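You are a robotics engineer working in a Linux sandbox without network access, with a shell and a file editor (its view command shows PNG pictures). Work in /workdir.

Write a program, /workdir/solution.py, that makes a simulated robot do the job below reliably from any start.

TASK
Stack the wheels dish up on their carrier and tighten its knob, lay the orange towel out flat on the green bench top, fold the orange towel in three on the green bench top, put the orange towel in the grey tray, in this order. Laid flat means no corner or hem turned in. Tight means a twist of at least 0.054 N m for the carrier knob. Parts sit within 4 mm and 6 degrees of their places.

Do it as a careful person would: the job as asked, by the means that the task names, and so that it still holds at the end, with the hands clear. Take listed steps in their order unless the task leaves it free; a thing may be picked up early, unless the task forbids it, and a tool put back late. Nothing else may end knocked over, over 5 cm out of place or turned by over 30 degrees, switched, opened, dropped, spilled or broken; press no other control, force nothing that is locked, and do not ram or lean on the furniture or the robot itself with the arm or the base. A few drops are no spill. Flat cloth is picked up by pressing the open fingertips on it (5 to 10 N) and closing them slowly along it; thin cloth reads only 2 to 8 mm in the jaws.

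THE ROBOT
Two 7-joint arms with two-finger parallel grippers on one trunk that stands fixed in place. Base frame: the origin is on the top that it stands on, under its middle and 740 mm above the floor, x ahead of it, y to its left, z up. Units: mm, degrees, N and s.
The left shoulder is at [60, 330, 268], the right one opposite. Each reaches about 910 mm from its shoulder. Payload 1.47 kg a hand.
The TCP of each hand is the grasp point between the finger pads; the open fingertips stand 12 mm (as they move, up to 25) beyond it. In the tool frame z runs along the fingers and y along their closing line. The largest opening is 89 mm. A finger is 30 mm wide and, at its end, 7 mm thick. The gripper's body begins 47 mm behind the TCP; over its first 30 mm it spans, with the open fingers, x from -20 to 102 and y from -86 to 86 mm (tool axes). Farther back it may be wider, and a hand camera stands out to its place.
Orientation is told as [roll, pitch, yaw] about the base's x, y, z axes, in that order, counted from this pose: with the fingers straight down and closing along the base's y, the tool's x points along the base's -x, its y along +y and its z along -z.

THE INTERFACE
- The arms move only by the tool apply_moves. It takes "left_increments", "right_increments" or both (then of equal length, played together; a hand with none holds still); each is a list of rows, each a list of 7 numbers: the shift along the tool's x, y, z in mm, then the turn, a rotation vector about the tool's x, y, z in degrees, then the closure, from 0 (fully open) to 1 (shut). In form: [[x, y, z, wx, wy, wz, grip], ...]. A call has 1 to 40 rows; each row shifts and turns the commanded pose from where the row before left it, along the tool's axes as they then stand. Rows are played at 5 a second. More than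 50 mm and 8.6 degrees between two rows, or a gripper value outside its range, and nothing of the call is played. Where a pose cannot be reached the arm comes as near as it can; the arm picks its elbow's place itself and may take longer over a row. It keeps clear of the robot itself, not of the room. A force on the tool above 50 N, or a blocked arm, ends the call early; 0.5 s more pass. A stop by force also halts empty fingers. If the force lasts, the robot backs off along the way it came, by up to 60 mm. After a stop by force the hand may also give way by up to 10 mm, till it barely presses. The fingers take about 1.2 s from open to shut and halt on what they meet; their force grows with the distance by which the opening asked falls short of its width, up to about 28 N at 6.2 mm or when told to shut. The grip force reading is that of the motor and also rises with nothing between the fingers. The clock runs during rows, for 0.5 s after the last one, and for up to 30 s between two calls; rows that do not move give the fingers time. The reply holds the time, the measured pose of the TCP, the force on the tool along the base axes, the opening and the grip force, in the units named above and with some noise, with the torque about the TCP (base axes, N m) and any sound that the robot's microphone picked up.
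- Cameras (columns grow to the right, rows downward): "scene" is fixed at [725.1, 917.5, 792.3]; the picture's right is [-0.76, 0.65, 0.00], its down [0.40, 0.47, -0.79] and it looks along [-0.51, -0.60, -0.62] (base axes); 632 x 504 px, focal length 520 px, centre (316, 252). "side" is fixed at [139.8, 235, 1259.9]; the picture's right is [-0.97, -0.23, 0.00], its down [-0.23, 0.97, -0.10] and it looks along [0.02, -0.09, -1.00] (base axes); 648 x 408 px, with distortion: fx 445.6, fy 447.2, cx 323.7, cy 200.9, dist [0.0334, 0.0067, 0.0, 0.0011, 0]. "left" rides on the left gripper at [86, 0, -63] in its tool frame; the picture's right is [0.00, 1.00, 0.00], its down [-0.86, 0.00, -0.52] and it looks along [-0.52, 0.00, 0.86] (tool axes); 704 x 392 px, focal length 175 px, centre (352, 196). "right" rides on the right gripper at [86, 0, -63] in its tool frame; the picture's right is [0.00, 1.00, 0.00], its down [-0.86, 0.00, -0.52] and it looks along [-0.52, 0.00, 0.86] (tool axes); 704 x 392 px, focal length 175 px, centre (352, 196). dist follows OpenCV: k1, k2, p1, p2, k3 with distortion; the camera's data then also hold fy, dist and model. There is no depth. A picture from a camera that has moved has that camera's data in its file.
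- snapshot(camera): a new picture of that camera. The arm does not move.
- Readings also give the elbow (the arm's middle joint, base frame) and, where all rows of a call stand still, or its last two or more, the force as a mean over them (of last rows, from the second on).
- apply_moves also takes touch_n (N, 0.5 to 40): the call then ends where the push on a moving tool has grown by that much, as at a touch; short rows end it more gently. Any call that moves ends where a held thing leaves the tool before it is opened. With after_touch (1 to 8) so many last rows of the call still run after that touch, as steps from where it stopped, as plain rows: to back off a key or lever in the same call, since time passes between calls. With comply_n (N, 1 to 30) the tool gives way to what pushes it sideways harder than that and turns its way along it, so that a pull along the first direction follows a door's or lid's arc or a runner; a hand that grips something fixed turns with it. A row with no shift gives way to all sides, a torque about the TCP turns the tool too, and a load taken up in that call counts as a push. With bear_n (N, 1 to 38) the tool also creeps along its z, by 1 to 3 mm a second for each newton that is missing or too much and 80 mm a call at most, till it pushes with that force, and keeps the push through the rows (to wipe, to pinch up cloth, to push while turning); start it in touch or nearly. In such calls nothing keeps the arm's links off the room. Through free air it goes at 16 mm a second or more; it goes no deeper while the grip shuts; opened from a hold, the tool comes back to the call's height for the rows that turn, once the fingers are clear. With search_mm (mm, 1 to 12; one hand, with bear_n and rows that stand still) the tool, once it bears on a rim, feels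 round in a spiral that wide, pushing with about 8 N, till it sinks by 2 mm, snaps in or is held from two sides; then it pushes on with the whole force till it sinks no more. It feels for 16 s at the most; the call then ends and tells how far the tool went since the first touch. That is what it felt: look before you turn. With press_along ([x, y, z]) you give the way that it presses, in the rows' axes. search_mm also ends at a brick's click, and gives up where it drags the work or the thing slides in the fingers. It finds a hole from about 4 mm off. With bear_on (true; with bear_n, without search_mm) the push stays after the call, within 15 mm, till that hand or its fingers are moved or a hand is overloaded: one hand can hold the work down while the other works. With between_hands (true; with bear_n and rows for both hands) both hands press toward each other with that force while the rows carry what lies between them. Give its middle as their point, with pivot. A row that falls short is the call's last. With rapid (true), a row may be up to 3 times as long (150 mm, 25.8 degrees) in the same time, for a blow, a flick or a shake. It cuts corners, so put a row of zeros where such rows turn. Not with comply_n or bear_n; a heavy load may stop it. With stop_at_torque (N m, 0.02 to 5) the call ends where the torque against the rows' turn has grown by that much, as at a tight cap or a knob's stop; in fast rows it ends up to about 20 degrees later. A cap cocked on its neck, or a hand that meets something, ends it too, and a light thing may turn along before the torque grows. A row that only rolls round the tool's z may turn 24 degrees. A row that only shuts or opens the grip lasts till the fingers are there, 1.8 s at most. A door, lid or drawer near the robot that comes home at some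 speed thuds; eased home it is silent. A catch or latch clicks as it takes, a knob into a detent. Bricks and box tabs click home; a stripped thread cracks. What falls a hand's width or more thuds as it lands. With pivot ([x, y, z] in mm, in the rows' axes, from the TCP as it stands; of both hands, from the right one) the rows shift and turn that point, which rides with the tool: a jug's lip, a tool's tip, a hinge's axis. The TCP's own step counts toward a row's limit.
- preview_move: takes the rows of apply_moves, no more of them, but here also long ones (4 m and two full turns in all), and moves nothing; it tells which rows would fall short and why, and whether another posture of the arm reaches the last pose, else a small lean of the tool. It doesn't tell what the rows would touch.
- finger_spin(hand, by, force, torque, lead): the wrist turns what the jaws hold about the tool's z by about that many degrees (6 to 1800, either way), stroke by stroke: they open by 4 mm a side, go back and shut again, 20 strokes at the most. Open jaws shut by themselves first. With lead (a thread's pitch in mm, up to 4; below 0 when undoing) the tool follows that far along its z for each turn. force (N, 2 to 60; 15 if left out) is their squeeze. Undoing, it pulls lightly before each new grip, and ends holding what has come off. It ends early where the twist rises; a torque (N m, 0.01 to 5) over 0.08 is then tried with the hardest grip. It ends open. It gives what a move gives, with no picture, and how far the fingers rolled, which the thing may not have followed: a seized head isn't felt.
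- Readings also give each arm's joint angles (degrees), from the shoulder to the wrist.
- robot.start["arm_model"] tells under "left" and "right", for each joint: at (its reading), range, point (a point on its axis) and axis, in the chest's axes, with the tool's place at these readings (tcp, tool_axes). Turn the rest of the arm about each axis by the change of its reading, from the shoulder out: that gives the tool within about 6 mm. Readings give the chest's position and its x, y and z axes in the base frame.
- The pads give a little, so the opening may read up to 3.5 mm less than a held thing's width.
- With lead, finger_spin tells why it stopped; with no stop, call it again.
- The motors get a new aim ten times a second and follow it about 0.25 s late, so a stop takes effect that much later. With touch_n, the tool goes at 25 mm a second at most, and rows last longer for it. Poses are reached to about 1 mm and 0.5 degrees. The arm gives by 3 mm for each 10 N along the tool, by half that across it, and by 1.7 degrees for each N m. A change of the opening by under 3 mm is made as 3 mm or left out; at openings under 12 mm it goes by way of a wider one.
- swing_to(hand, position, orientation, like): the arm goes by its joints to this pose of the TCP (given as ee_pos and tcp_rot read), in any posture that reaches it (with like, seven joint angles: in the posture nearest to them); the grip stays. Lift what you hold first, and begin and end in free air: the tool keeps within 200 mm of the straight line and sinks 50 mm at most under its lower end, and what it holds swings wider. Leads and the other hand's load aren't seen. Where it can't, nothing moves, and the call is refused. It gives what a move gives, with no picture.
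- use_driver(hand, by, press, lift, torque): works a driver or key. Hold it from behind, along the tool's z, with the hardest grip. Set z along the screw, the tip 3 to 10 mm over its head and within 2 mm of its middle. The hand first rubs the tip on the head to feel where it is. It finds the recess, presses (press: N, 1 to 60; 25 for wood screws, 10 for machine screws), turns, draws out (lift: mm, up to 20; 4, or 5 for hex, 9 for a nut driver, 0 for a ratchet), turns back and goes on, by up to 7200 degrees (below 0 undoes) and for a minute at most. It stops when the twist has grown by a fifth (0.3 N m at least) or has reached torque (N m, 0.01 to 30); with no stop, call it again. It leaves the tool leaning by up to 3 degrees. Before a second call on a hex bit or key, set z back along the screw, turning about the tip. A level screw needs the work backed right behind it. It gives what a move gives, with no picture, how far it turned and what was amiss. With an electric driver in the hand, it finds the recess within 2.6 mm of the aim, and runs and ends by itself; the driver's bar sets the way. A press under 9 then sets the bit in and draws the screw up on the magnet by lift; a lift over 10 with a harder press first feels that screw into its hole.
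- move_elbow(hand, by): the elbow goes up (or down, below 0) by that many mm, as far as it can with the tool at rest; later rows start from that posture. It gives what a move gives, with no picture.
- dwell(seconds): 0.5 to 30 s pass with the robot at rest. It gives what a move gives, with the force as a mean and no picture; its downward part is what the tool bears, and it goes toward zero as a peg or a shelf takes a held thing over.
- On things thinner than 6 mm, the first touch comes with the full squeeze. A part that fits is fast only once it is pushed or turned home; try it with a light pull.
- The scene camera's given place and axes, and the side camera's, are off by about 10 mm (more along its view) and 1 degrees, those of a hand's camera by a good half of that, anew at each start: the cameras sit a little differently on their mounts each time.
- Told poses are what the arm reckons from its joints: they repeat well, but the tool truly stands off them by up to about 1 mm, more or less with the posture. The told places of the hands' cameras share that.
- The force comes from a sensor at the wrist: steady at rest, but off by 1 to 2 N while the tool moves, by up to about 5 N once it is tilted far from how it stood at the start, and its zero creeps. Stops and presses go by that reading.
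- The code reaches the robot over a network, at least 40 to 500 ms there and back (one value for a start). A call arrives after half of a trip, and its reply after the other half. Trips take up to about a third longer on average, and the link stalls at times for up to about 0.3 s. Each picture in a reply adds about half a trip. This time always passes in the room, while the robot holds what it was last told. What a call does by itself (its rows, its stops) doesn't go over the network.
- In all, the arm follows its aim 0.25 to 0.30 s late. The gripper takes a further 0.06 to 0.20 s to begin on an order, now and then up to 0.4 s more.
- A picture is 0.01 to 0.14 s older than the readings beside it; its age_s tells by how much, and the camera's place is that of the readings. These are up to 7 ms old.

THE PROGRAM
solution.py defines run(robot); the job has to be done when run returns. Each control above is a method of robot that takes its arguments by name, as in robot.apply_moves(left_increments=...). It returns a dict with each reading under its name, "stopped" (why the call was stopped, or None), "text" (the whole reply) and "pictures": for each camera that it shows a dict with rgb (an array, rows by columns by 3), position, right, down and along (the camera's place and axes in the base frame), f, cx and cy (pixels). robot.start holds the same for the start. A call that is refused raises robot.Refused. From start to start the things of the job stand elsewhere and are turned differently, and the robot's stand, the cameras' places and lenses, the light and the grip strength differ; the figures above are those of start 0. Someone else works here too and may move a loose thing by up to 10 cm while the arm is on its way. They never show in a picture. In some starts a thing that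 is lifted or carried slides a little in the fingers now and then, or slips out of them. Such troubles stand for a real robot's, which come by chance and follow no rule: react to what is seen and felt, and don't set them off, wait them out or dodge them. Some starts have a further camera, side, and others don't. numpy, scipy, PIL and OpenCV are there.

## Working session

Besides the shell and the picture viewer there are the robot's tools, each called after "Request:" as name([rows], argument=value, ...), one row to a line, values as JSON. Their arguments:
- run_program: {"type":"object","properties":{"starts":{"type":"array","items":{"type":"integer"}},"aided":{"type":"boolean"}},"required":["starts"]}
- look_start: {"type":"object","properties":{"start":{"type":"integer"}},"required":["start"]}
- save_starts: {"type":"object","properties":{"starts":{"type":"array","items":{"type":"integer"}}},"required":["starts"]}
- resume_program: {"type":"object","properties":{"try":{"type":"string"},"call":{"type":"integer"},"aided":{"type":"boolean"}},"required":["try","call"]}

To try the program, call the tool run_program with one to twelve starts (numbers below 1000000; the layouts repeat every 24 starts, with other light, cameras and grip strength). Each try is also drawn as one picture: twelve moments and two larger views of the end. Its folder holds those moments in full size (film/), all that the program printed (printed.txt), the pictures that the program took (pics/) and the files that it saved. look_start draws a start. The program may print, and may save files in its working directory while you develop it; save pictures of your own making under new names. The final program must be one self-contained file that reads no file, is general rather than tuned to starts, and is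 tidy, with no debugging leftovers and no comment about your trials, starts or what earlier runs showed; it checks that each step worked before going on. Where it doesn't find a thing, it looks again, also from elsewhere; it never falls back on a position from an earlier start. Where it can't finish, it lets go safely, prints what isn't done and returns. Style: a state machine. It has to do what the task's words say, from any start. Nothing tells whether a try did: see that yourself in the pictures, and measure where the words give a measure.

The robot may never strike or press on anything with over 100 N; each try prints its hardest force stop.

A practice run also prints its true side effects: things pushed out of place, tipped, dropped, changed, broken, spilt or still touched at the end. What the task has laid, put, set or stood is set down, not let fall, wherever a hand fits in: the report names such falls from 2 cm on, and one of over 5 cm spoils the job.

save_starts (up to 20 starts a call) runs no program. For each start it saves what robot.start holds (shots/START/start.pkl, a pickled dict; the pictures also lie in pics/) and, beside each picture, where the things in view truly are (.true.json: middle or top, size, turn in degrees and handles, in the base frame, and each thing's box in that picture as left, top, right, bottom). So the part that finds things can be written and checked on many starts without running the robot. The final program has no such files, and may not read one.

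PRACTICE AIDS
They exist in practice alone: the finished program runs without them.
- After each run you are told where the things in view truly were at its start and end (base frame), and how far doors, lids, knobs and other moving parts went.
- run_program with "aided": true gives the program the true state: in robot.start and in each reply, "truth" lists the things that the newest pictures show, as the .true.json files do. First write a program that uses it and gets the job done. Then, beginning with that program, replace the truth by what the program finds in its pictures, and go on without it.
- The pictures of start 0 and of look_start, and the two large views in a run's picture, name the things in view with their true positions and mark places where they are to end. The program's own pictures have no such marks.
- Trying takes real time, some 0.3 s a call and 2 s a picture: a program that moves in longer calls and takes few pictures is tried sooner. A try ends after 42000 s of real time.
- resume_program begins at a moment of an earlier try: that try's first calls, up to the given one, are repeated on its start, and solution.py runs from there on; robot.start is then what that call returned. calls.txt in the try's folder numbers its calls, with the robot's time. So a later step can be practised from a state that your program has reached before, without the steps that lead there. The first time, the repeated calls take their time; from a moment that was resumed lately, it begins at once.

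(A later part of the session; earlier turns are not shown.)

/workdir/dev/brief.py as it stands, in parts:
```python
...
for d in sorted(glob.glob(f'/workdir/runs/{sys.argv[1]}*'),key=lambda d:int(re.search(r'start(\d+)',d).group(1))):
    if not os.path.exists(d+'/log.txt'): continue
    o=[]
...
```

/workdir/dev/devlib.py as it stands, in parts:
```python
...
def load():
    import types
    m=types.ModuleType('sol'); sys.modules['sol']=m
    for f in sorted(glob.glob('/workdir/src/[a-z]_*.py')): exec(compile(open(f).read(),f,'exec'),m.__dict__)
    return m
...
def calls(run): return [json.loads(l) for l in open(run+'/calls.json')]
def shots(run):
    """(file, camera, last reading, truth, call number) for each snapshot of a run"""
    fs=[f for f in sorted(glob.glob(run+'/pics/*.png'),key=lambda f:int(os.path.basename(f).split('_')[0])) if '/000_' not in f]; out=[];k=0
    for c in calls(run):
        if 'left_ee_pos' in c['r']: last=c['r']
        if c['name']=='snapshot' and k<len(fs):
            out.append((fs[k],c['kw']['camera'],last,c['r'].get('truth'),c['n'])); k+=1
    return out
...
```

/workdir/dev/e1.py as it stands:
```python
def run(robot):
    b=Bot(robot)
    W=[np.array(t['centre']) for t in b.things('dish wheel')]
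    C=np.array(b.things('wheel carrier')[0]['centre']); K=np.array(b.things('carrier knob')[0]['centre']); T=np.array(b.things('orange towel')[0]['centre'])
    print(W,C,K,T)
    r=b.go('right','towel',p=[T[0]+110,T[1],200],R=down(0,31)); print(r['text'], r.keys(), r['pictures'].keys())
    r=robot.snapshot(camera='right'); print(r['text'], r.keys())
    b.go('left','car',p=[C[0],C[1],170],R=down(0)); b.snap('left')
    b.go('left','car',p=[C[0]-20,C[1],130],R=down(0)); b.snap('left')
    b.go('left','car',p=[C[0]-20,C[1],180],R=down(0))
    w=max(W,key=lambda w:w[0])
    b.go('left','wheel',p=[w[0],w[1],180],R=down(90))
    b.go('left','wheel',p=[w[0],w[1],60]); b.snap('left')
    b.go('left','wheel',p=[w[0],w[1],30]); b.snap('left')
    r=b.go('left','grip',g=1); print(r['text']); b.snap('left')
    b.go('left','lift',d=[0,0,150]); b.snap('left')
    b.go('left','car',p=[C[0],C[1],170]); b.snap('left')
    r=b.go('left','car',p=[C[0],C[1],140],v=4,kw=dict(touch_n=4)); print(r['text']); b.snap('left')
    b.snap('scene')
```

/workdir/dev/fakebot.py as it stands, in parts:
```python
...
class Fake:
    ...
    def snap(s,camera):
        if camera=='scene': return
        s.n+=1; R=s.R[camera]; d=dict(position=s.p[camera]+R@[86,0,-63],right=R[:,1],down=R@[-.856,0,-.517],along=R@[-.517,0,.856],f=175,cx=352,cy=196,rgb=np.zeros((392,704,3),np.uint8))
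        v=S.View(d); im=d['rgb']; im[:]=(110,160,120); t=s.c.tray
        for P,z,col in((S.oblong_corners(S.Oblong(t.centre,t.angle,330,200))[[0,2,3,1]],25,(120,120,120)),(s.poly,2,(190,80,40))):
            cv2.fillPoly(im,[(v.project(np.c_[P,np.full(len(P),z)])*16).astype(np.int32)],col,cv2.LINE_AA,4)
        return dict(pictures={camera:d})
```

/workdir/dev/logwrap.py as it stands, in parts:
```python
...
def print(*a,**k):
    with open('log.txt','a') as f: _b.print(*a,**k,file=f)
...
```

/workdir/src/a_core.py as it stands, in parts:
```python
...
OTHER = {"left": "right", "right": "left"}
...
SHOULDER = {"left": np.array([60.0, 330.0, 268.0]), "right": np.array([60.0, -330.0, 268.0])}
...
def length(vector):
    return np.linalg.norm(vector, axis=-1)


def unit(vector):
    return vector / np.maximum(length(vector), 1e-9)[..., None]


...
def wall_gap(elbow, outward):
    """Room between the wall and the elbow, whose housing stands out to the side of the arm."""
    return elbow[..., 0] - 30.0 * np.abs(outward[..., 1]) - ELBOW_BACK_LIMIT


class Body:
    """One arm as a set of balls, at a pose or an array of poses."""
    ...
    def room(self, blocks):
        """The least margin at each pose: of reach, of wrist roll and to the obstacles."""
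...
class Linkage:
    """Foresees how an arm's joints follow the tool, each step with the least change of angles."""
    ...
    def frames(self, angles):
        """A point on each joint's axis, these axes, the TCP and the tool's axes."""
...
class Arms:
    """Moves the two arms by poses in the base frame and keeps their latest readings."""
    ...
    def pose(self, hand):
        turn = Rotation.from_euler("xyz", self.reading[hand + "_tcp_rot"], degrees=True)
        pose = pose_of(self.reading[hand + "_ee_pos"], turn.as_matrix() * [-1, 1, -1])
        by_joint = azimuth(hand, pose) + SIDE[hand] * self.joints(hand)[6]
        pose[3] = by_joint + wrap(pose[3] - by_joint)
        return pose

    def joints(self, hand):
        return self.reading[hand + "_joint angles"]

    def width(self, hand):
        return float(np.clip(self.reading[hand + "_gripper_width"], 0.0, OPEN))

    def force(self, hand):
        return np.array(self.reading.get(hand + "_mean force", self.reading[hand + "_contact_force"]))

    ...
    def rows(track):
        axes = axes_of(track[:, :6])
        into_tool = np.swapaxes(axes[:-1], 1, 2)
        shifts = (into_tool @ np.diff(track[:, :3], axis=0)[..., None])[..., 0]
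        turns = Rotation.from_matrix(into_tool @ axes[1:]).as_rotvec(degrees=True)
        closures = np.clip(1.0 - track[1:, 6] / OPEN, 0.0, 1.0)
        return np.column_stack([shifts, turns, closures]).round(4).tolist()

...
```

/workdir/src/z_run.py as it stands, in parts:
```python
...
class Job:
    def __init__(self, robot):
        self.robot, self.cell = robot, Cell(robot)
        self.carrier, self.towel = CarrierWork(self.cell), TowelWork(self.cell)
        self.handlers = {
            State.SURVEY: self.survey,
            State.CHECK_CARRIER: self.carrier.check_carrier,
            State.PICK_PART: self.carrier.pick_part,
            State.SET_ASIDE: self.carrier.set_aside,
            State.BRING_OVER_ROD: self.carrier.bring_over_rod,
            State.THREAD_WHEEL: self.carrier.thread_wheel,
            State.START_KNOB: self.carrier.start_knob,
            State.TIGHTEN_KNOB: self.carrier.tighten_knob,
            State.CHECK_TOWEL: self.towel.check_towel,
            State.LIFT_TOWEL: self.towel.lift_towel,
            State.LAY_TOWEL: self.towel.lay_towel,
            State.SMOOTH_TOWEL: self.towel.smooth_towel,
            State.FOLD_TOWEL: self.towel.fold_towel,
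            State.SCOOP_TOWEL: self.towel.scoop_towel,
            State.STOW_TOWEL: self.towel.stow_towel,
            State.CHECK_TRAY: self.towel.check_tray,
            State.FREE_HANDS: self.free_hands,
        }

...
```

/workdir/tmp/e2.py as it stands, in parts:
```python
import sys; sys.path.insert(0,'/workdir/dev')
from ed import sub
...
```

```bash
cd /workdir; cat > dev/knob.py <<'E'
"""knob.py RUNS: every knob start: touch height, true offset, first stroke"""
import sys; sys.path.insert(0,'/workdir/dev')
from devlib import *
for R in sys.argv[1:]:
  for f in sorted(glob.glob(f'/workdir/runs/{R}_start*/calls.json')):
    run=os.path.dirname(f); C=calls(run); by={c['n']:c for c in C}
    for l in open(run+'/log.txt'):
        w=l.split()
        if w[:2]!=['DEV','START_KNOB']: continue
        n=int(w[2]); snap=[c for c in C if c['n']<n and c['name']=='snapshot'][-1]; h=snap['kw']['camera']; before=by[snap['n']-1]['r']
        T={t['name']:t for t in snap['r'].get('truth',[]) if 'centre' in t}
        t=[c for c in C if c['n']>n and c['kw'].get('touch_n')][0]; s=by[t['n']+1]['r']; t_=t['r']
        off=''
        if 'carrier knob' in T and 'wheel carrier' in T:
            k=np.array(T['carrier knob']['centre']); rel=k-before[h+'_ee_pos']; off='true off %s knobz %.1f tilt %s'%((np.array(t_[h+'_ee_pos'])[:2]+rel[:2]-T['wheel carrier']['centre'][:2]).round(1),rel[2],T['carrier knob'].get('tilt'))
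        est=np.array(l.replace('[',' ').replace(']',' ').split()[5:7],float)
        thud='thud' in by[t['n']+2]['r']['text']
        print(os.path.basename(run),n,h[0],'touch z',t_[h+'_ee_pos'][2],(t_['stopped'] or '')[11:16],'tcp-est',(np.array(t_[h+'_ee_pos'])[:2]-est).round(1),'| stroke z',s[h+'_ee_pos'][2],'F',s[h+'_contact_force'],off,'THUD'*thud)
E
python3 dev/knob.py 008 016 017
```

```text
008_start0 116 l touch z 149.4 row 9 tcp-est [ 0.2 -0.3] | stroke z 148.4 F [2.2, 1.7, 0.8] true off [ 0.6 -0.9] knobz -20.0 tilt 0 
008_start1 117 l touch z 151.2 row 9 tcp-est [-0.5  0.3] | stroke z 149.9 F [-0.3, 0.1, -0.1] true off [-0.2  0. ] knobz -20.3 tilt 0 
008_start14 100 l touch z 152.0 row 8 tcp-est [-0.4  0.6] | stroke z 151.2 F [1.9, 1.9, 0.0] true off [-0.2  0.3] knobz -20.6 tilt 0 
008_start15 126 r touch z 150.7 row 9 tcp-est [-0.  0.] | stroke z 149.5 F [2.0, -1.2, -0.2] true off [-0.5 -0.2] knobz -19.2 tilt 0 
008_start17 126 r touch z 154.7 row 7 tcp-est [-0.3  0.4] | stroke z 154.1 F [-0.4, 2.3, 1.0] true off [1.2 2.6] knobz -19.3 tilt 0 
008_start18 136 r touch z 153.9 row 7 tcp-est [-0.2  0.4] | stroke z 153.0 F [-0.2, 0.2, -0.2] true off [ 0.9 -0.2] knobz -19.1 tilt 0 
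008_start2 103 r touch z 151.6 row 9 tcp-est [ 0.3 -0.8] | stroke z 150.4 F [0.8, -0.3, -0.3] true off [-0.5 -0.1] knobz -20.0 tilt 0 
008_start3 120 r touch z 155.0 row 7 tcp-est [0.4 0.2] | stroke z 154.5 F [0.5, 0.5, -0.7] true off [0.2 0.2] knobz -21.0 tilt 0 
008_start4 100 l touch z 155.2 row 7 tcp-est [1.1 0.2] | stroke z 154.6 F [-0.7, 0.1, 0.6] true off [1.  0.3] knobz -19.9 tilt 0 
008_start6 108 l touch z 151.4 row 9 tcp-est [0.2 0.4] | stroke z 150.8 F [-0.7, -1.6, -1.0] true off [0.2 0.3] knobz -20.4 tilt 0 
008_start7 144 l touch z 155.1 row 7 tcp-est [-0. -0.] | stroke z 153.3 F [-0.2, -0.4, -0.4] true off [ 0.5 -0.7] knobz -20.3 tilt 0 
008_start9 146 l touch z 152.0 row 9 tcp-est [ 0.8 -0.2] | stroke z 152.0 F [2.7, 0.5, 1.5] true off [ 0.7 -1.1] knobz -19.9 tilt 0 
016_start100 157 l touch z 151.5 row 9 tcp-est [-0.3 -0.7] | stroke z 150.8 F [0.4, 0.3, -0.4] true off [ 0.9 -0.7] knobz -19.9 tilt 0 
016_start102 150 l touch z 151.7 row 8 tcp-est [-0.3  0.2] | stroke z 150.8 F [-0.1, 0.0, 0.8] true off [-1.   1.1] knobz -19.6 tilt 0 
016_start110 103 l touch z 153.6 row 8 tcp-est [0.1 1. ] | stroke z 152.0 F [-2.1, 1.0, -2.2] true off [0.  1.1] knobz -20.6 tilt 0 
016_start111 112 r touch z 151.4 row 8 tcp-est [0.6 0.8] | stroke z 150.5 F [0.4, -2.3, 1.2] true off [0.6 0.3] knobz -19.5 tilt 0 
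016_start113 117 r touch z 151.0 row 9 tcp-est [ 0.6 -0.1] | stroke z 149.9 F [0.2, 0.7, 1.0] true off [1.  0.4] knobz -19.5 tilt 0 
016_start114 221 r touch z 151.7 row 8 tcp-est [-0.4  0.3] | stroke z 151.1 F [2.7, -0.5, 0.9] true off [-0.5  0.1] knobz -20.4 tilt 0 
016_start7 126 l touch z 152.1 row 9 tcp-est [-0.3 -0.6] | stroke z 151.6 F [0.6, -1.3, 1.3] true off [ 0.6 -0.6] knobz -21.1 tilt 0 
016_start9 144 l touch z 153.4 row 6 tcp-est [-0.1 -0.4] | stroke z 153.6 F [-0.4, 1.3, 4.7] true off [-1.3 -5.1] knobz -17.9 tilt 180 
016_start96 129 l touch z 152.0 row 8 tcp-est [-0.8  0.4] | stroke z 151.9 F [0.2, 1.3, -3.3] true off [-0.2 -0.1] knobz -20.1 tilt 0 
016_start97 116 l touch z 151.3 row 9 tcp-est [-0.7 -0.2] | stroke z 150.4 F [-1.1, 0.2, 0.4] true off [ 0.3 -0.7] knobz -19.7 tilt 0 
016_start98 108 r touch z 155.4 row 7 tcp-est [-0.   0.4] | stroke z 154.6 F [0.0, -0.6, 0.7] true off [-0.1  0.5] knobz -20.1 tilt 0 
016_start99 132 r touch z 151.9 row 8 tcp-est [0.6 0. ] | stroke z 151.2 F [-0.2, -0.2, 0.7] true off [-0.1  1. ] knobz -20.4 tilt 0 
017_start100 102 l touch z 156.4 row 6 tcp-est [ 0.8 -0.2] | stroke z 156.1 F [-2.2, 1.0, 3.7] true off [0.2 0.7] knobz -20.3 tilt 0 THUD
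017_start101 128 l touch z 151.4 row 9 tcp-est [-0.4 -0.4] | stroke z 150.8 F [-1.0, 0.1, -0.3] true off [-0.6 -0.5] knobz -20.3 tilt 0 
017_start102 143 l touch z 152.1 row 8 tcp-est [0.2 0.2] | stroke z 151.3 F [-0.1, 0.5, 0.8] true off [0.6 0.8] knobz -20.0 tilt 0 
017_start107 151 r touch z 155.9 row 7 tcp-est [0.8 0.3] | stroke z 155.0 F [-0.3, -1.8, 2.2] true off [ 0.5 -0.2] knobz -20.1 tilt 0 THUD
017_start107 180 r touch z 156.6 row 5 tcp-est [0.8 0.5] | stroke z 156.7 F [-0.8, -0.9, 2.7] true off [-1.9 -3.7] knobz -20.5 tilt 180 
017_start108 106 l touch z 151.5 row 8 tcp-est [0.  0.5] | stroke z 151.5 F [-1.1, -2.1, 0.1] true off [0.  1.8] knobz -20.0 tilt 0 
017_start110 103 l touch z 152.1 row 9 tcp-est [-0.6 -0.2] | stroke z 151.3 F [0.0, -0.4, 0.2] true off [0.6 1. ] knobz -20.2 tilt 0 
017_start113 168 r touch z 151.1 row 9 tcp-est [-0.1  0.2] | stroke z 150.1 F [0.4, 0.0, 0.2] true off [-0.6  0.9] knobz -19.4 tilt 0 
017_start115 144 r touch z 156.5 row 6 tcp-est [0.1 0.8] | stroke z 155.6 F [-1.5, -2.2, 2.9] true off [1.5 1.1] knobz -20.6 tilt 0 THUD
017_start115 188 r touch z 156.2 row 6 tcp-est [ 0.2 -0.7] | stroke z 156.0 F [-2.1, -0.9, 3.7] true off [ 5.7 -0.8] knobz -14.6 tilt 90 THUD
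017_start115 225 r touch z 155.3 row 6 tcp-est [-0.6  0.2] | stroke z 155.2 F [-0.5, 0.4, 2.9] true off [-1.6  3.2] knobz -19.4 tilt 180 
017_start7 153 l touch z 151.1 row 9 tcp-est [-0.8  0.5] | stroke z 150.1 F [0.5, -0.9, 0.0] true off [-1.  0.] knobz -19.5 tilt 1 
017_start97 114 l touch z 153.3 row 8 tcp-est [-0.4  0.4] | stroke z 151.9 F [-1.2, 1.8, -1.2] true off [ 0.2 -0.4] knobz -20.2 tilt 0 
017_start98 155 r touch z 153.6 row 8 tcp-est [-0.4  0.3] | stroke z 151.8 F [0.8, -0.2, 1.0] true off [ 0.  -0.2] knobz -18.7 tilt 0 
017_start99 116 r touch z 151.8 row 8 tcp-est [ 0.1 -0.8] | stroke z 151.2 F [1.0, -2.1, 0.6] true off [-0.3 -0.3] knobz -20.6 tilt 0 
```

```bash
cd /workdir; cat > dev/slips.py <<'E'
import sys; sys.path.insert(0,'/workdir/dev')
from devlib import *
for R in sys.argv[1:]:
  for f in sorted(glob.glob(f'/workdir/runs/{R}_start*/calls.json')):
    run=os.path.dirname(f); C=calls(run); w={'left':0,'right':0}; out=[]
    for i,c in enumerate(C):
        r=c['r']
        if 'held thing left' in (r.get('stopped') or '') and r['clock']<900:
            h='left' if '(left' in r['stopped'] else 'right'; what='wheel' if w[h]>45 else 'knob' if w[h]>20 else 'towel'
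            after=''
            if what!='towel':
                T=[t for d in C[i:i+16] for t in d['r'].get('truth',[]) if 'centre' in t and t['name'].endswith(what) and t.get('tilt',0)>5]
                after=str({(t['tilt'],tuple(int(x) for x in t['centre'])) for t in T} or 'upright')
            out.append(f"#{c['n']} t{r['clock']:.0f} {what} z{r[h+'_ee_pos'][2]:.0f} {after}")
        for h in w:
            if h+'_gripper_width' in r: w[h]=r[h+'_gripper_width']
    if out: print(os.path.basename(run),'; '.join(out)[:300])
E
python3 dev/slips.py 003 004 005 006 007 008 016 017; ls -d runs/*_start* | sed 's/_start.*//' | uniq -c | tr '\n' ' '
```

```text
004_start11 #31 t47 wheel z171 upright
004_start19 #25 t67 wheel z77 upright
005_start16 #42 t77 wheel z204 upright
005_start3 #218 t363 wheel z86 upright; #330 t558 wheel z181 upright
005_start8 #253 t402 wheel z153 {(180, (464, 199, 13))}
006_start24 #88 t212 towel z182 
006_start40 #83 t224 towel z359 
008_start0 #313 t658 towel z349 
008_start7 #52 t82 wheel z110 upright; #107 t166 wheel z131 {(180, (419, 278, 53))}
008_start9 #105 t175 wheel z75 upright; #241 t465 towel z28 
016_start100 #34 t50 wheel z141 upright
016_start114 #35 t55 wheel z80 upright; #66 t102 wheel z158 upright; #86 t150 wheel z119 {(180, (528, 308, 13)), (180, (529, 308, 13))}
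016_start7 #52 t83 wheel z167 {(180, (274, 252, 13))}
016_start9 #121 t205 knob z73 {(178, (374, 127, 9)), (180, (374, 126, 9))}
017_start101 #104 t155 knob z76 {(38, (471, 250, 13))}
017_start113 #39 t68 wheel z208 upright; #217 t486 towel z390 
017_start115 #69 t134 wheel z133 {(180, (324, 371, 13))}
017_start7 #123 t204 knob z130 upright; #208 t426 towel z70 
017_start98 #91 t154 wheel z134 upright; #118 t204 wheel z180 upright
      1 runs/002       4 runs/003       8 runs/004      12 runs/005      12 runs/006      12 runs/007      12 runs/008       1 runs/009       1 runs/010       1 runs/011       1 runs/012       1 runs/013       1 runs/014       1 runs/015      12 runs/016      12 runs/017 
```

```bash
cd /workdir; python3 dev/show.py 017_start97 231 245 rj | cut -c1-220; echo;  python3 dev/show.py 017_start101 246 254 lrj | cut -c1-320; echo; grep -n "STOW\|stow\|carry" runs/017_start101/log.txt | sed -n 1,40p | tail -18; python3 dev/show.py 017_start98 203 216 lrj | cut -c1-320
```

```text
231 t=546 apply_ right=5 |r [456.1 56.2 89.5] [8 0 160] w6.5 J[16 36 36 98 -26 63 82] E[249 -244 482]  
232 snap camera=right  
233 t=549 apply_ right=10 |r [399.4 16.3 274.0] [0 0 160] w6.5 J[-1 2 47 108 -2 71 67] E[107 -292 560]  
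234 t=552 apply_ right=11 |r [306.0 -146.1 381.8] [-0 0 146] w6.5 J[-4 -38 26 120 16 94 52] E[-79 -296 529]  
235 t=554 move_e hand=right by=250 |r [306.5 -146.1 381.8] [-0 0 146] w6.5 J[30 -32 4 121 2 91 68] E[-38 -382 544]  right hand out of reach, approached as far as the arm can: row 1
236 t=557 apply_ right=12 |r [333.6 -378.3 381.8] [-3 -3 134] w5.9 J[18 -40 -20 124 -9 94 49] E[-79 -395 523]  
237 t=558 move_e hand=right by=250 |r [334.0 -378.1 382.2] [-3 -3 134] w5.9 J[9 -38 -14 124 -5 94 44] E[-78 -365 529]  right hand out of reach, approached as far as the arm can: row 1
238 t=559 apply_ right=1 |r [319.2 -392.1 381.8] [-6 -6 133] w5.9 J[8 -41 -18 124 -3 95 42] E[-89 -367 523]  
239 t=561 move_e hand=right by=250 |r [319.5 -391.7 381.6] [-6 -6 133] w5.9 J[-4 -39 -10 124 1 95 35] E[-83 -329 529]  right hand out of reach, approached as far as the arm can: row 1
240 t=562 apply_ right=1 |r [303.7 -405.0 382.3] [-8 -8 133] w5.9 J[-5 -40 -14 125 2 97 32] E[-90 -331 525]  
241 t=563 move_e hand=right by=250 |r [304.5 -405.7 382.0] [-8 -8 133] w5.9 J[-21 -38 -4 124 8 98 24] E[-72 -285 531]  right hand out of reach, approached as far as the arm can: row 1
242 t=564 apply_ right=3 |r [259.4 -442.3 381.3] [-8 -9 131] w5.9 J[-23 -42 -10 126 4 101 20] E[-89 -277 520]  
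243 t=565 move_e hand=right by=250 |r [259.8 -442.1 381.2] [-8 -9 131] w5.9 J[-23 -42 -10 126 4 101 20] E[-89 -277 520]  right hand out of reach, approached as far as the arm can: row 1
244 t=567 dwell seconds=1.0 |r [259.7 -442.1 381.2] [-8 -9 131] w5.9 J[-23 -42 -10 126 4 101 20] E[-89 -277 520]  
245 t=569 apply_ right=4 touch_n=5.0 |r [259.7 -442.1 362.0] [-8 -9 131] w5.9 J[-23 -43 -10 130 4 99 19] E[-93 -275 518]  

246 t=516 apply_ left=5 |l [498.3 114.3 89.9] [8 0 164] w6.3 J[1 15 23 124 3 40 5] E[184 308 538]  
247 snap camera=left  
248 t=518 apply_ left=10 |l [445.3 71.1 274.2] [0 0 163] w6.3 J[8 -3 25 112 1 70 16] E[88 303 563]  
249 t=523 apply_ left=17 |l [133.6 -152.1 293.4] [1 7 101] w5.9 J[32 -6 47 113 7 64 -3] E[43 295 563]  left hand out of reach, approached as far as the arm can: row 17 (row 17: the arm would meet the other arm; short by 18.0 mm and 5.0 degrees)
250 snap camera=left  
251 t=524 apply_ left=28 |l [133.8 -152.1 293.5] [2 7 101] w5.9 J[32 -6 47 113 7 64 -3] E[43 295 563]  left hand out of reach, approached as far as the arm can: row 1 (row 1: the arm would meet the other arm; short by 12.0 mm and 3.0 degrees)
252 t=526 dwell seconds=1.0 |l [133.8 -152.1 293.4] [2 7 101] w5.9 J[32 -6 47 113 7 64 -3] E[43 295 563] |r [362.1 -638.2 240.1] [0 -0 134] w56.0 J[-26 -8 -18 123 -3 65 3] E[61 -349 565]  
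253 t=526 apply_ left=40 touch_n=5.0 |l [134.0 -152.1 287.5] [2 7 101] w5.9 J[32 -6 47 114 7 63 -3] E[44 295 563]  left hand out of reach, approached as far as the arm can: row 2 (row 2: the arm would meet the other arm; short by 4.0 mm and 0.0 degrees)
254 t=528 apply_ left=2 |l [134.1 -152.1 287.5] [2 7 101] w30.1 J[32 -6 47 114 7 63 -3] E[44 295 563]  

47:DEV carry -1.0 [500.  32.   4.  55. 180.]
54:DEV carry 0.0 [377. 107. 366.  57. 209.]
58:DEV carry -0.7 [220. 228.   4.  55. 227.]
85:DEV carry 0.0 [481.  45.   8.  54. 210.]
90:DEV stow left 54 0 [ -1. -12.]
95:DEV carry 0.0 [446.  71. 250.  54.   0.]
96:DEV STOW_TOWEL 248 518.4 4 [419.75256934 410.19315732]
97:DEV carry -0.1 [ 120. -168.  272.  -12.    0.]
98:DEV carry -0.1 [ 416. -231.    7.  -12.    0.]
99:STOW_TOWEL: an arm fell short
109:DEV carry -4.3 [ 144. -153.  366.   79.   96.]
113:DEV carry -1.5 [165.  39.   4. 140. 163.]
120:DEV carry 0.0 [151.  70. 366. 185.   0.]
124:DEV carry -0.2 [385. 301.   4. 320.   0.]
138:DEV carry -4.6 [275. 175. 366.  64. 113.]
142:DEV carry -3.8 [165.  39.   4. 140. 120.]
149:DEV carry -0.2 [161. 135. 366. 306.   0.]
153:DEV carry -0.2 [385. 301.   4. 320.   0.]
203 t=440 apply_ left=4 right=4 |l [166.3 -39.2 404.7] [-0 0 114] w2.3 J[40 -19 27 105 8 92 -0] E[5 345 560] |r [254.2 -225.1 404.2] [11 -5 113] w2.3 J[-12 -41 20 118 14 113 72] E[-88 -280 522]  
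204 t=441 move_e hand=right by=250 |l [166.2 -39.3 405.1] [0 0 114] w2.3 J[40 -19 27 104 8 92 -0] E[6 344 560] |r [254.3 -225.2 404.4] [11 -5 113] w2.3 J[1 -39 13 118 11 111 79] E[-83 -320 529]  right hand out of reach, approached as far as the arm can: row 1
205 t=442 apply_ left=2 right=2 |l [133.6 -8.5 404.7] [-0 0 118] w2.3 J[41 -27 26 110 12 94 3] E[-25 373 550] |r [234.7 -187.5 404.7] [11 -6 117] w2.3 J[3 -40 16 118 14 112 81] E[-89 -322 525]  
206 t=444 move_e hand=right by=250 |l [133.6 -8.6 404.7] [-0 0 118] w2.3 J[41 -27 26 110 12 94 3] E[-25 372 550] |r [234.8 -187.5 404.4] [11 -6 117] w2.3 J[14 -38 10 119 11 110 87] E[-78 -355 530]  right hand out of reach, approached as far as the arm can: row 1
207 t=445 dwell seconds=1.0 |l [133.6 -8.6 404.8] [-0 0 118] w2.3 J[41 -27 26 110 12 94 3] E[-25 372 550] |r [234.7 -187.6 404.5] [11 -6 117] w2.3 J[14 -38 10 119 11 110 86] E[-78 -355 530]  
208 t=446 apply_ left=3 right=3 touch_n=5.0 |l [133.5 -8.8 390.3] [-0 0 118] w2.3 J[41 -28 26 113 12 92 3] E[-28 375 549] |r [234.8 -187.5 389.7] [11 -6 117] w2.3 J[14 -39 10 122 12 108 86] E[-83 -356 528]  
209 t=448 move_e hand=right by=250 |l [133.7 -8.7 390.5] [-0 0 118] w2.3 J[41 -28 26 113 12 92 3] E[-28 375 549] |r [234.8 -187.5 390.0] [11 -6 117] w2.3 J[14 -39 10 122 12 108 86] E[-83 -356 528]  right hand out of reach, approached as far as the arm can: row 1
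210 t=449 apply_ left=4 right=4 touch_n=5.0 |l [134.1 -8.1 370.9] [-0 0 118] w2.3 J[41 -29 27 117 12 89 3] E[-31 378 547] |r [235.1 -187.5 370.4] [11 -6 117] w2.3 J[14 -40 11 126 12 105 86] E[-88 -357 525]  
211 t=450 move_e hand=right by=250 |l [134.3 -8.1 371.0] [-0 0 118] w2.3 J[41 -29 27 117 12 89 3] E[-31 378 547] |r [235.1 -187.6 370.3] [11 -6 117] w2.3 J[14 -40 11 126 12 105 86] E[-88 -357 525]  right hand out of reach, approached as far as the arm can: row 1
212 t=452 apply_ left=4 right=4 touch_n=5.0 |l [133.9 -8.7 351.4] [-0 0 118] w2.3 J[41 -30 27 121 13 86 2] E[-34 380 546] |r [235.4 -187.7 350.8] [11 -6 117] w2.3 J[14 -41 11 130 12 102 85] E[-93 -358 522]  
213 t=452 move_e hand=right by=250 |l [134.1 -8.6 351.5] [-0 0 118] w2.3 J[41 -30 27 121 13 86 2] E[-34 380 546] |r [235.3 -187.7 350.9] [11 -6 117] w2.3 J[14 -41 11 130 12 102 85] E[-93 -358 522]  right hand out of reach, approached as far as the arm can: row 1
214 t=454 apply_ left=5 right=5 touch_n=5.0 |l [133.5 -8.3 326.4] [-0 0 118] w2.3 J[42 -30 28 125 14 82 2] E[-36 383 545] |r [235.4 -187.9 326.4] [11 -6 117] w2.3 J[15 -42 11 134 12 99 85] E[-96 -362 520]  
215 t=455 move_e hand=right by=250 |l [133.9 -8.5 326.7] [-0 0 118] w2.3 J[42 -30 28 125 14 82 2] E[-36 383 545] |r [235.4 -187.9 326.6] [11 -6 117] w2.3 J[15 -42 11 134 12 99 85] E[-96 -362 520]  right hand out of reach, approached as far as the arm can: row 1
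216 t=458 apply_ left=9 right=9 touch_n=5.0 |l [133.6 -8.2 282.6] [-0 0 118] w2.3 J[42 -30 29 132 14 75 2] E[-37 383 544] |r [234.8 -187.8 282.3] [11 -6 117] w2.3 J[15 -43 12 142 13 92 85] E[-101 -363 516]  
```

```bash
cd /workdir; cat > tmp/wall.py <<'E'
import sys; sys.path.insert(0,'/workdir/dev')
from devlib import *
S=load(); rows=[]
for f in sorted(glob.glob('/workdir/runs/0*_start*/calls.json')):
    run=os.path.dirname(f); C=calls(run); st=C[0]['r']
    if 'arm_model' not in st: continue
    L={h:S.Linkage(h,st['arm_model'][h],st['chest position']) for h in S.HANDS}
    for c in C:
        r=c['r']
        for h in S.HANDS:
            if h+'_elbow' in r and r[h+'_elbow'][0]<-60:
                q=np.array(r[h+'_joint angles']); P,A,_,_=L[h].frames(q); out=S.unit((P[5]-S.SHOULDER[h])[:2])
                blk=('blocked' in (r['stopped'] or '') or 'struck' in r['text'] or 'force' in (r['stopped'] or '') and 'changed' not in r['stopped']) and h in r['stopped']
                rows.append((S.wall_gap(P[3],out),os.path.basename(run),c['n'],h[0],np.round(r[h+'_elbow']),P[3].round(),A[3].round(2),q[:4].round(),(r['stopped'] or '')[:90] if blk else ''))
rows.sort(key=lambda r:r[0]); seen={}
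for r in rows:
    seen[r[1]]=seen.get(r[1],0)+1
    if (seen[r[1]]<=2 and r[0]<-8) or r[-1]: print('%.0f'%r[0],*r[1:])
E
python3 tmp/wall.py | cut -c1-230 | head -50
```

```text
-57 016_start98 230 r [-131. -446.  465.] [-131. -446.  465.] [0.2 0.8 0.6] [-159.   54.  129.  135.] 
-56 005_start3 310 l [-130.  181.  442.] [-130.  181.  442.] [0.  0.7 0.7] [-28. -60.  51. 133.] 
-56 005_start3 311 l [-130.  181.  442.] [-130.  181.  442.] [0.  0.7 0.7] [-28. -60.  51. 133.] 
-55 005_start3 309 l [-129.  181.  443.] [-129.  181.  442.] [0.  0.7 0.7] [-28. -60.  51. 132.] stopped in row 4 (left hand): the arm was blocked (upper arm on something outside); the co
-54 005_start19 97 l [-128.  237.  479.] [-128.  237.  479.] [0.4 0.7 0.6] [-14. -50.  55. 144.] stopped in row 2 (left hand): the arm was blocked (upper arm on something outside); the co
-54 005_start19 98 l [-128.  237.  479.] [-128.  237.  479.] [0.4 0.7 0.6] [-14. -50.  55. 144.] 
-53 005_start3 349 l [-126.  274.  494.] [-126.  274.  494.] [0.5 0.7 0.6] [ -5. -47.  50. 144.] stopped in row 11 (left hand): the arm was blocked (upper arm on something outside); the c
-53 005_start17 161 l [-130.  194.  452.] [-130.  194.  452.] [0.1 0.8 0.7] [-26. -58.  50. 149.] 
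-53 005_start17 173 l [-130.  164.  426.] [-130.  164.  426.] [-0.   0.7  0.7] [-32. -64.  52. 148.] 
-52 016_start102 1109 r [-127. -254.  487.] [-127. -254.  487.] [-0.4  0.7 -0.6] [ 170.   48. -125.  154.] 
-52 016_start102 1124 r [-122. -265.  494.] [-122. -265.  495.] [-0.6  0.5 -0.6] [ 175.   44. -115.  132.] stopped in row 8 (right hand): the arm was blocked (upper arm on something outside); the c
-50 005_start1 62 l [-132.  258.  484.] [-132.  258.  484.] [0.2 0.9 0.5] [-12. -52.  35. 158.] 
-49 005_start8 320 l [-127.  280.  494.] [-126.  280.  494.] [0.4 0.7 0.5] [ -4. -47.  45. 163.] stopped in row 3 (left hand): the arm was blocked (upper arm on something outside); the co
-49 005_start1 63 l [-131.  258.  484.] [-131.  258.  484.] [0.2 0.9 0.5] [-12. -51.  35. 158.] 
-46 006_start39 45 r [-136. -455.  454.] [-136. -454.  454.] [-0.   0.8  0.6] [ 24. -59. -40. 176.] 
-46 006_start39 43 r [-136. -455.  455.] [-136. -455.  454.] [-0.   0.8  0.6] [ 24. -59. -40. 176.] 
-46 005_start12 429 l [-120.  434.  481.] [-120.  434.  481.] [0.7 0.6 0.3] [ 35. -54.  21. 175.] stopped in row 4 (left hand): the arm was blocked (upper arm on something outside); the co
-46 005_start12 430 l [-120.  434.  482.] [-120.  433.  482.] [0.7 0.6 0.3] [ 35. -54.  21. 175.] 
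-46 005_start12 428 l [-120.  432.  482.] [-120.  432.  483.] [0.7 0.6 0.3] [ 35. -53.  22. 177.] stopped in row 8 (left hand): the arm was blocked; the commanded pose is now the measured 
-46 005_start12 431 l [-120.  431.  483.] [-120.  431.  483.] [0.7 0.6 0.3] [ 35. -53.  21. 175.] stopped in row 2 (left hand): the arm was blocked (upper arm on something outside); the co
-45 016_start97 256 l [-118.  457.  470.] [-119.  457.  469.] [0.7 0.7 0.2] [ 39. -57.  16. 168.] 
-45 005_start18 159 r [-117. -516.  418.] [-118. -516.  418.] [0.  0.6 0.8] [ 36. -64. -60. 125.] 
-45 016_start102 1127 r [-115. -261.  498.] [-115. -261.  499.] [-0.6  0.5 -0.6] [ 173.   43. -116.  132.] stopped in row 3 (right hand): the arm was blocked (upper arm on something outside); the c
-44 005_start18 161 r [-117. -516.  418.] [-117. -516.  418.] [0.  0.6 0.8] [ 36. -64. -60. 125.] 
-44 005_start8 350 l [-130.  353.  496.] [-130.  353.  496.] [0.3 0.9 0.2] [ 10. -50.  13. 166.] stopped in row 3 (left hand): the arm was blocked (upper arm on something outside); the co
-44 016_start98 370 r [-116. -397.  498.] [-117. -397.  498.] [0.5 0.7 0.6] [-172.   45.  129.  134.] stopped in row 4 (right hand): the arm was blocked (forearm on something outside); the com
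-44 005_start8 349 l [-130.  354.  496.] [-129.  354.  496.] [0.3 0.9 0.2] [ 11. -50.  14. 168.] stopped in row 6 (left hand): the arm was blocked (upper arm on something outside); the co
-44 005_start3 36 l [-120.  449.  474.] [-120.  448.  474.] [0.7 0.7 0.2] [ 37. -56.  14. 174.] stopped in row 6 (left hand): the arm was blocked; the commanded pose is now the measured 
-44 005_start12 450 l [-122.  426.  484.] [-121.  426.  484.] [0.6 0.7 0.2] [ 32. -53.  15. 176.] stopped in row 3 (left hand): the arm was blocked (upper arm on something outside); the co
-44 016_start102 1104 r [-118. -251.  493.] [-118. -251.  493.] [-0.5  0.6 -0.6] [ 170.   45. -118.  158.] stopped in row 4 (right hand): the arm was blocked (upper arm on something outside); the c
-44 005_start12 449 l [-121.  425.  484.] [-121.  425.  485.] [0.6 0.7 0.2] [ 32. -53.  15. 176.] stopped in row 6 (left hand): the arm was blocked; the commanded pose is now the measured 
-44 008_start2 295 l [-123.  363.  501.] [-123.  363.  501.] [0.5 0.8 0.3] [ 17. -48.  24. 175.] 
-43 005_start3 280 l [-115.  290.  506.] [-115.  290.  505.] [0.6 0.6 0.6] [  1. -42.  54. 143.] stopped in row 2 (left hand): the arm was blocked (upper arm on something outside); the co
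-43 005_start3 300 l [-118.  276.  501.] [-118.  276.  500.] [0.5 0.7 0.5] [ -5. -45.  46. 145.] stopped in row 12 (left hand): the arm was blocked (upper arm on something outside); the c
-43 016_start98 254 r [-115. -391.  501.] [-115. -392.  501.] [0.5 0.7 0.5] [-173.   44.  130.  134.] stopped in row 4 (right hand): the arm was blocked (forearm on something outside); the com
-42 016_start98 312 r [-115. -392.  501.] [-115. -392.  501.] [0.5 0.7 0.5] [-173.   44.  130.  135.] stopped in row 4 (right hand): the arm was blocked (forearm on something outside); the com
-42 006_start32 38 r [-117. -414.  492.] [-118. -414.  492.] [-0.6  0.8 -0.1] [ 28. -51.  10. 133.] 
-41 016_start98 444 r [-114. -384.  504.] [-114. -384.  504.] [0.5 0.7 0.5] [-175.   44.  132.  135.] stopped in row 4 (right hand): the arm was blocked (forearm on something outside); the com
-41 016_start102 1108 r [-115. -273.  502.] [-115. -273.  502.] [-0.5  0.6 -0.6] [ 175.   44. -126.  156.] stopped in row 4 (right hand): the arm was blocked (upper arm on something outside); the c
-41 016_start98 290 r [-113. -385.  504.] [-113. -386.  504.] [0.5 0.7 0.5] [-175.   44.  131.  134.] stopped in row 4 (right hand): the arm was blocked (forearm on something outside); the com
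-41 016_start113 198 r [-112. -406.  499.] [-111. -406.  499.] [-0.6  0.7 -0.2] [ 29. -49.  18. 123.] 
-41 008_start3 313 l [-116.  394.  499.] [-116.  394.  499.] [0.5 0.8 0.1] [ 23. -49.  12. 125.] 
-40 005_start8 321 l [-118.  299.  505.] [-118.  300.  504.] [0.5 0.8 0.5] [  1. -45.  39. 163.] stopped in row 4 (left hand): the arm was blocked (upper arm on something outside); the co
-40 017_start98 324 l [-120.  376.  501.] [-120.  376.  501.] [0.5 0.9 0.2] [ 18. -48.  13. 146.] 
-40 005_start3 360 l [-117.  296.  505.] [-117.  296.  505.] [0.5 0.8 0.5] [  0. -44.  40. 160.] stopped in row 4 (left hand): the arm was blocked; the commanded pose is now the measured 
-40 007_start33 83 r [-136. -347.  492.] [-136. -347.  492.] [0.1 1.  0.1] [  2. -51.  -9. 178.] 
-40 007_start33 84 r [-136. -347.  492.] [-136. -347.  492.] [0.1 1.  0.1] [  3. -51.  -9. 178.] 
-39 006_start56 39 r [-115. -414.  494.] [-115. -414.  494.] [-0.6  0.8 -0.1] [ 28. -50.  10. 132.] 
-39 008_start15 180 r [-113. -391.  502.] [-113. -391.  502.] [-0.5  0.8 -0.2] [ 23. -48.  13. 123.] 
-37 016_start111 162 r [-110. -427.  493.] [-109. -427.  493.] [-0.7  0.7 -0.2] [ 34. -51.  15. 136.] Exception ignored on flushing sys.stdout:
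BrokenPipeError: [Errno 32] Broken pipe
```

```bash
cd /workdir; cat > tmp/meet.py <<'E'
import sys,re; sys.path.insert(0,'/workdir/dev')
from devlib import *
S=load()
for f in sorted(glob.glob('/workdir/runs/0[01][6-8]_start*/calls.json')):
    run=os.path.dirname(f); C=calls(run); st=C[0]['r']; k=0
    class R: start=st
    A=S.Arms(R)
    for c in C:
        r=c['r']; m=re.search(r'(left|right) hand out of reach[^\n]*?\(row \d+: ([^;]*); short by ([\d.]+)',r.get('text',''))
        if m and 'meet' in m[2] and 'left_ee_pos' in r:
            k+=1
            if k>3: continue
            A.reading=r; h=m[1]; o=S.OTHER[h]; B={x:S.Body(x,A.pose(x),A.width(x),first_joint=A.joints(x)[0]) for x in S.HANDS}
            d=S.length(B[h].centres[:,None]-B[o].centres[None])-B[h].radii[:,None]-B[o].radii; i,j=np.unravel_index(d.argmin(),d.shape)
            print(os.path.basename(run),c['n'],h[0],m[2][19:],m[3],A.pose(h).round(),A.pose(o)[:3].round(),'j1',round(A.joints(o)[0]),'gap %.0f (%d,%d) room %.0f'%(d.min(),i,j,B[h].room([])))
E
python3 tmp/meet.py | cut -c1-200 | head -50
```

```text
006_start12 114 l the other arm 8.0 [ 154. -175.  160.   26.    0.    0.] [ 359. -640.  240.] j1 -11 gap -33 (2,17) room 38
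006_start12 128 l the other arm 22.0 [ 149. -172.  166.  -61.    0.   -0.] [ 359. -640.  240.] j1 -11 gap -20 (15,17) room 40
006_start12 142 l the other arm 24.0 [ 148. -171.  166.  -61.    0.   -0.] [ 359. -640.  240.] j1 -11 gap -20 (15,17) room 38
006_start17 107 r the other arm 14.0 [186. 198. 128. -46.  -0.  -0.] [359. 639. 240.] j1 -25 gap -24 (2,17) room 28
006_start17 109 r the other arm 14.0 [188. 197. 129. -46.  -0.  -0.] [359. 639. 240.] j1 -25 gap -23 (2,17) room 31
006_start17 136 r the other arm 6.0 [144. 191. 126. -46.   0.   0.] [359. 639. 240.] j1 3 gap -24 (2,17) room 10
006_start31 97 l the other arm 9.0 [ 42. -77.  64. -54.  13. -18.] [ 144. -156.   56.] j1 66 gap 1 (3,2) room 7
006_start39 61 l the other arm 4.0 [ 100. -193.   28. -225.   -0.   -0.] [ 258. -348.   29.] j1 19 gap -25 (5,17) room 1
007_start12 177 l the other arm 5.0 [ 104. -187.  165.   13.   -0.   -0.] [  98. -759.  240.] j1 -82 gap 14 (15,17) room 11
007_start12 178 l the other arm 26.0 [ 105. -187.  165.   14.   -0.   -0.] [  98. -759.  240.] j1 -82 gap 8 (14,17) room 2
007_start12 179 l the other arm 10.0 [ 105. -187.  165.   14.   -0.   -0.] [  98. -759.  240.] j1 -82 gap 8 (14,17) room 2
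007_start18 134 r the other arm 4.0 [221. 232. 203. -57.  -0.  -0.] [ 97. 758. 240.] j1 -82 gap -15 (2,17) room 34
007_start18 148 r the other arm 20.0 [225. 243. 124.  54.  -0.  -0.] [ 97. 758. 240.] j1 -82 gap -2 (3,17) room 48
007_start18 162 r the other arm 25.0 [221. 239. 122.  54.  -0.   0.] [ 97. 758. 240.] j1 -81 gap -3 (3,17) room 46
007_start24 127 l the robot's body 4.0 [326. 187.  32.  88. -22. -10.] [329. -19.  31.] j1 45 gap 41 (2,2) room -3
007_start33 104 l the other arm 4.0 [ 100. -161.   27. -216.   -0.    0.] [ 221. -319.   29.] j1 18 gap -2 (5,17) room 6
008_start1 313 r the other arm 6.0 [174. 206.  40. 205.   0.  -0.] [360. 639. 240.] j1 -24 gap -20 (5,17) room 31
008_start1 316 r the other arm 7.0 [174. 205.  95. 205.  -0.  -0.] [361. 639. 240.] j1 -24 gap -16 (4,17) room 31
008_start2 309 r the other arm 10.0 [196. -18. 123. -40.   0.   0.] [104.  68.  97.] j1 66 gap -26 (2,3) room 58
008_start3 213 l the other arm 38.0 [367.   3. 214.  56.  -0.   0.] [269.  98. 104.] j1 64 gap -25 (3,16) room 63
008_start3 214 r the other arm 22.0 [306.  74. 110. 109.  -0.   0.] [367.   4. 215.] j1 39 gap -47 (16,3) room 115
008_start3 216 r the other arm 15.0 [303.  76. 126. 109.  -1.   1.] [368.   2. 217.] j1 39 gap -44 (16,3) room 116
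008_start4 390 l the other arm 10.0 [212. 334.  30.  55.  13.  18.] [ 94. 166.  27.] j1 50 gap -11 (17,5) room 9
008_start6 27 l the other arm 7.0 [ 204. -100.   77. -124.  -12.  -18.] [ 359. -639.  239.] j1 -24 gap -9 (5,17) room 34
016_start100 902 r the other arm 13.0 [181. 235.  56. 210.   0.   0.] [358. 638. 242.] j1 -23 gap -22 (4,17) room 17
016_start100 905 r the other arm 12.0 [180. 235.  89. 210.   0.   0.] [358. 638. 242.] j1 -23 gap -21 (4,17) room 16
016_start100 962 l the robot's body 13.0 [ 231.  309.   48. -215.  -12.  -48.] [119. 143.  44.] j1 65 gap -2 (5,3) room 8
016_start102 28 l the other arm 7.0 [ 203. -100.   76. -124.  -12.  -18.] [ 359. -639.  239.] j1 -23 gap -9 (5,17) room 34
016_start102 31 l the other arm 4.0 [ 202. -100.   59. -124.  -12.  -18.] [ 359. -638.  239.] j1 -23 gap -15 (5,17) room 33
016_start102 35 l the other arm 8.0 [ 202. -100.   42. -124.  -12.  -18.] [ 359. -638.  239.] j1 -23 gap -18 (5,17) room 32
016_start96 252 l the other arm 8.0 [ 239. -290.   32.  -43.    0.    0.] [ 358. -639.  240.] j1 -51 gap -13 (18,17) room 49
016_start97 199 l the robot's body 13.0 [ 262.  308.   40. -214.  -24.  -48.] [177.  76.  39.] j1 98 gap 9 (5,10) room 11
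016_start97 200 l the robot's body 3.0 [ 262.  308.   39. -214.  -24.  -48.] [177.  76.  33.] j1 97 gap 12 (5,10) room 11
016_start97 226 l the robot's body 5.0 [ 255.  256.   25. -235.  -37.  -35.] [143.  98.  26.] j1 81 gap 8 (2,2) room 5
016_start99 240 l the other arm 7.0 [220.  49.  88. -14.  14.  -3.] [412.  -0.  84.] j1 -105 gap 7 (5,18) room 107
016_start99 242 l the other arm 4.0 [220.  48.  79. -14.  14.  -3.] [411.   0.  72.] j1 -105 gap 5 (5,18) room 98
016_start99 580 r the other arm 56.0 [334.  30. 104. 141.  -0.  -0.] [447.  63.  85.] j1 20 gap -12 (5,18) room 77
017_start100 171 l the robot's body 57.0 [-89.  89. 157.  24.  18.   9.] [ 414. -571.  252.] j1 -3 gap 226 (14,17) room 14
017_start100 173 l the robot's body 18.0 [-89.  89. 157.  24.  18.   9.] [ 414. -571.  252.] j1 -3 gap 226 (14,17) room 14
017_start100 176 l the robot's body 18.0 [-89.  89. 157.  24.  18.   9.] [ 414. -571.  252.] j1 -3 gap 226 (14,17) room 14
017_start101 249 l the other arm 18.0 [ 134. -152.  293.  -79.   -0.    8.] [ 362. -638.  240.] j1 -26 gap 24 (11,17) room 29
017_start101 251 l the other arm 12.0 [ 134. -152.  294.  -79.    0.    8.] [ 362. -638.  240.] j1 -26 gap 24 (11,17) room 30
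017_start101 253 l the other arm 4.0 [ 134. -152.  288.  -79.    0.    8.] [ 362. -638.  240.] j1 -26 gap 24 (11,17) room 30
017_start102 28 l the other arm 7.0 [ 204. -100.   76. -124.  -12.  -18.] [ 359. -639.  239.] j1 -22 gap -8 (5,17) room 35
017_start102 31 l the other arm 4.0 [ 203. -100.   59. -124.  -11.  -18.] [ 359. -639.  239.] j1 -22 gap -14 (5,17) room 34
017_start102 35 l the other arm 10.0 [ 202. -100.   39. -124.  -12.  -18.] [ 359. -639.  239.] j1 -22 gap -19 (5,17) room 31
017_start107 45 l the other arm 7.0 [ 160.  -78.   76. -100.   -3.  -21.] [ 359. -640.  240.] j1 -24 gap -7 (5,17) room 34
017_start107 46 l the other arm 8.0 [ 160.  -80.   75. -100.   -3.  -21.] [ 359. -640.  240.] j1 -24 gap -10 (5,17) room 33
017_start99 186 r the other arm 14.0 [350.  18. 108. 135.  -0.  -0.] [444.  77.  84.] j1 59 gap -7 (15,2) room 81
```

```bash
cd /workdir; python3 - <<'E'
import sys; sys.path.insert(0,'/workdir/dev')
from devlib import *
for run,name in (('017_start115','wheel'),('017_start115','knob'),('017_start107','knob'),('017_start101','knob'),('017_start100','knob')):
    out=[]
    for c in calls('/workdir/runs/'+run):
        if c['name']=='snapshot':
            T=[t for t in c['r'].get('truth',[]) if 'centre' in t and t['name'].endswith(name) and t.get('tilt',0)>5]
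            if T: out.append((c['n'],c['kw']['camera'][0],T[0]['tilt'],[int(x) for x in T[0]['centre']]))
    print(run,name,out[:14])
c=[c for c in calls('/workdir/runs/017_start115') if c['name']=='snapshot'][20]
print([t for t in c['r']['truth'] if 'wheel' in t['name'] or 'knob' in t['name']][:3])
E
ls runs/017_start115/pics | head -8; cat dev/zoom.py
```

```text
017_start115 wheel [(75, 'l', 180, [324, 371, 13]), (76, 'r', 180, [324, 371, 13]), (80, 'l', 180, [324, 371, 13]), (81, 'r', 180, [324, 371, 13]), (85, 'l', 180, [324, 371, 13]), (87, 'l', 180, [324, 371, 13]), (91, 'l', 180, [324, 371, 13]), (94, 'l', 180, [270, 60, 164]), (106, 'l', 180, [408, 59, 13]), (109, 'l', 180, [271, 58, 164]), (115, 'l', 180, [271, 59, 79]), (120, 'r', 180, [271, 59, 79]), (124, 'r', 180, [271, 59, 79]), (127, 'r', 180, [271, 59, 79])]
017_start115 knob [(158, 'l', 90, [253, -143, 15]), (159, 'r', 90, [253, -143, 15]), (161, 'l', 90, [253, -143, 15]), (162, 'r', 90, [253, -143, 15]), (165, 'r', 90, [253, -143, 15]), (170, 'l', 90, [253, -143, 15]), (171, 'r', 90, [253, -143, 15]), (173, 'l', 90, [253, -143, 15]), (174, 'r', 90, [253, -143, 15]), (177, 'r', 90, [253, -143, 15]), (179, 'r', 90, [253, -143, 15]), (183, 'r', 90, [251, -144, 15]), (187, 'r', 90, [276, 58, 165]), (204, 'l', 180, [259, -42, 9])]
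017_start107 knob [(163, 'l', 180, [257, -130, 9]), (164, 'r', 180, [257, -130, 9]), (166, 'l', 180, [257, -130, 9]), (167, 'r', 180, [257, -130, 9]), (170, 'r', 180, [257, -130, 9]), (172, 'r', 180, [257, -130, 9]), (176, 'r', 180, [257, -131, 9]), (179, 'r', 180, [253, 117, 159]), (198, 'l', 180, [258, 128, 125]), (199, 'r', 180, [258, 128, 125]), (201, 'l', 180, [258, 128, 125]), (202, 'r', 180, [258, 128, 125]), (205, 'r', 180, [258, 128, 125]), (210, 'l', 180, [258, 128, 125])]
017_start101 knob []
017_start100 knob [(117, 'l', 45, [-146, 111, 13]), (118, 'r', 45, [-146, 111, 13]), (120, 'l', 45, [-146, 111, 13]), (121, 'r', 45, [-146, 111, 13]), (123, 'l', 45, [-146, 111, 13]), (129, 'l', 45, [-146, 111, 13]), (130, 'r', 45, [-146, 111, 13]), (132, 'l', 45, [-146, 111, 13]), (133, 'r', 45, [-146, 111, 13]), (135, 'l', 45, [-146, 111, 13]), (141, 'l', 45, [-146, 111, 13]), (142, 'r', 45, [-146, 111, 13]), (144, 'l', 45, [-146, 111, 13]), (145, 'r', 45, [-146, 111, 13])]
[{'name': 'wheel carrier', 'centre': [271.0, 59.0, 64.0], 'size': [90.0, 90.0, 127.0], 'yaw': 132.0, 'tilt': 0, 'foot_top_z': [0.0, 127.0]}, {'name': 'dish wheel', 'centre': [272.0, 59.0, 53.0], 'size': [56.0, 55.0, 26.0], 'yaw': 152.0, 'tilt': 0, 'foot_top_z': [40.0, 66.0]}, {'name': 'dish wheel', 'centre': [313.0, 324.0, 13.0], 'size': [56.0, 55.0, 26.0], 'yaw': 135.0, 'tilt': 0, 'foot_top_z': [0.0, 26.0]}]
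000_left.json
000_left.png
000_right.json
000_right.png
000_scene.json
000_scene.png
000_side.json
000_side.png
"""zoom.py RUN start:call:corner ... : rectified 110 mm patches round true corners"""
import sys; sys.path.insert(0,'/workdir/dev')
from devlib import *
S=load(); ims=[]
for a in sys.argv[2:]:
    s,n,k=map(int,a.split(':')); f,cam,last,tr,n=[x for x in shots(f'/workdir/runs/{sys.argv[1]}_start{s}') if x[4]>=n and x[1]!='scene'][0]
    t=[x for x in tr if x['name']=='orange towel'][0]; c=np.array(t['own_corners'][k][:2]); v=S.View(pic(f)); g=S.level_grid(c-60,c+60,.4,2.0)
    px=v.project(g).astype(np.float32); im=cv2.remap(cv2.imread(f),px,None,cv2.INTER_CUBIC); im=np.ascontiguousarray(im.transpose(1,0,2)[::-1,::-1])
    cv2.circle(im,(150,150),3,(255,0,0)); cv2.putText(im,f"{s} #{n} c{k} z{t['own_corners'][k][2]:.0f} cam{v.position[2]:.0f}",(4,14),0,.5,(255,255,255)); ims.append(im)
cv2.imwrite('/workdir/tmp/b.png',grid(ims,5))
```

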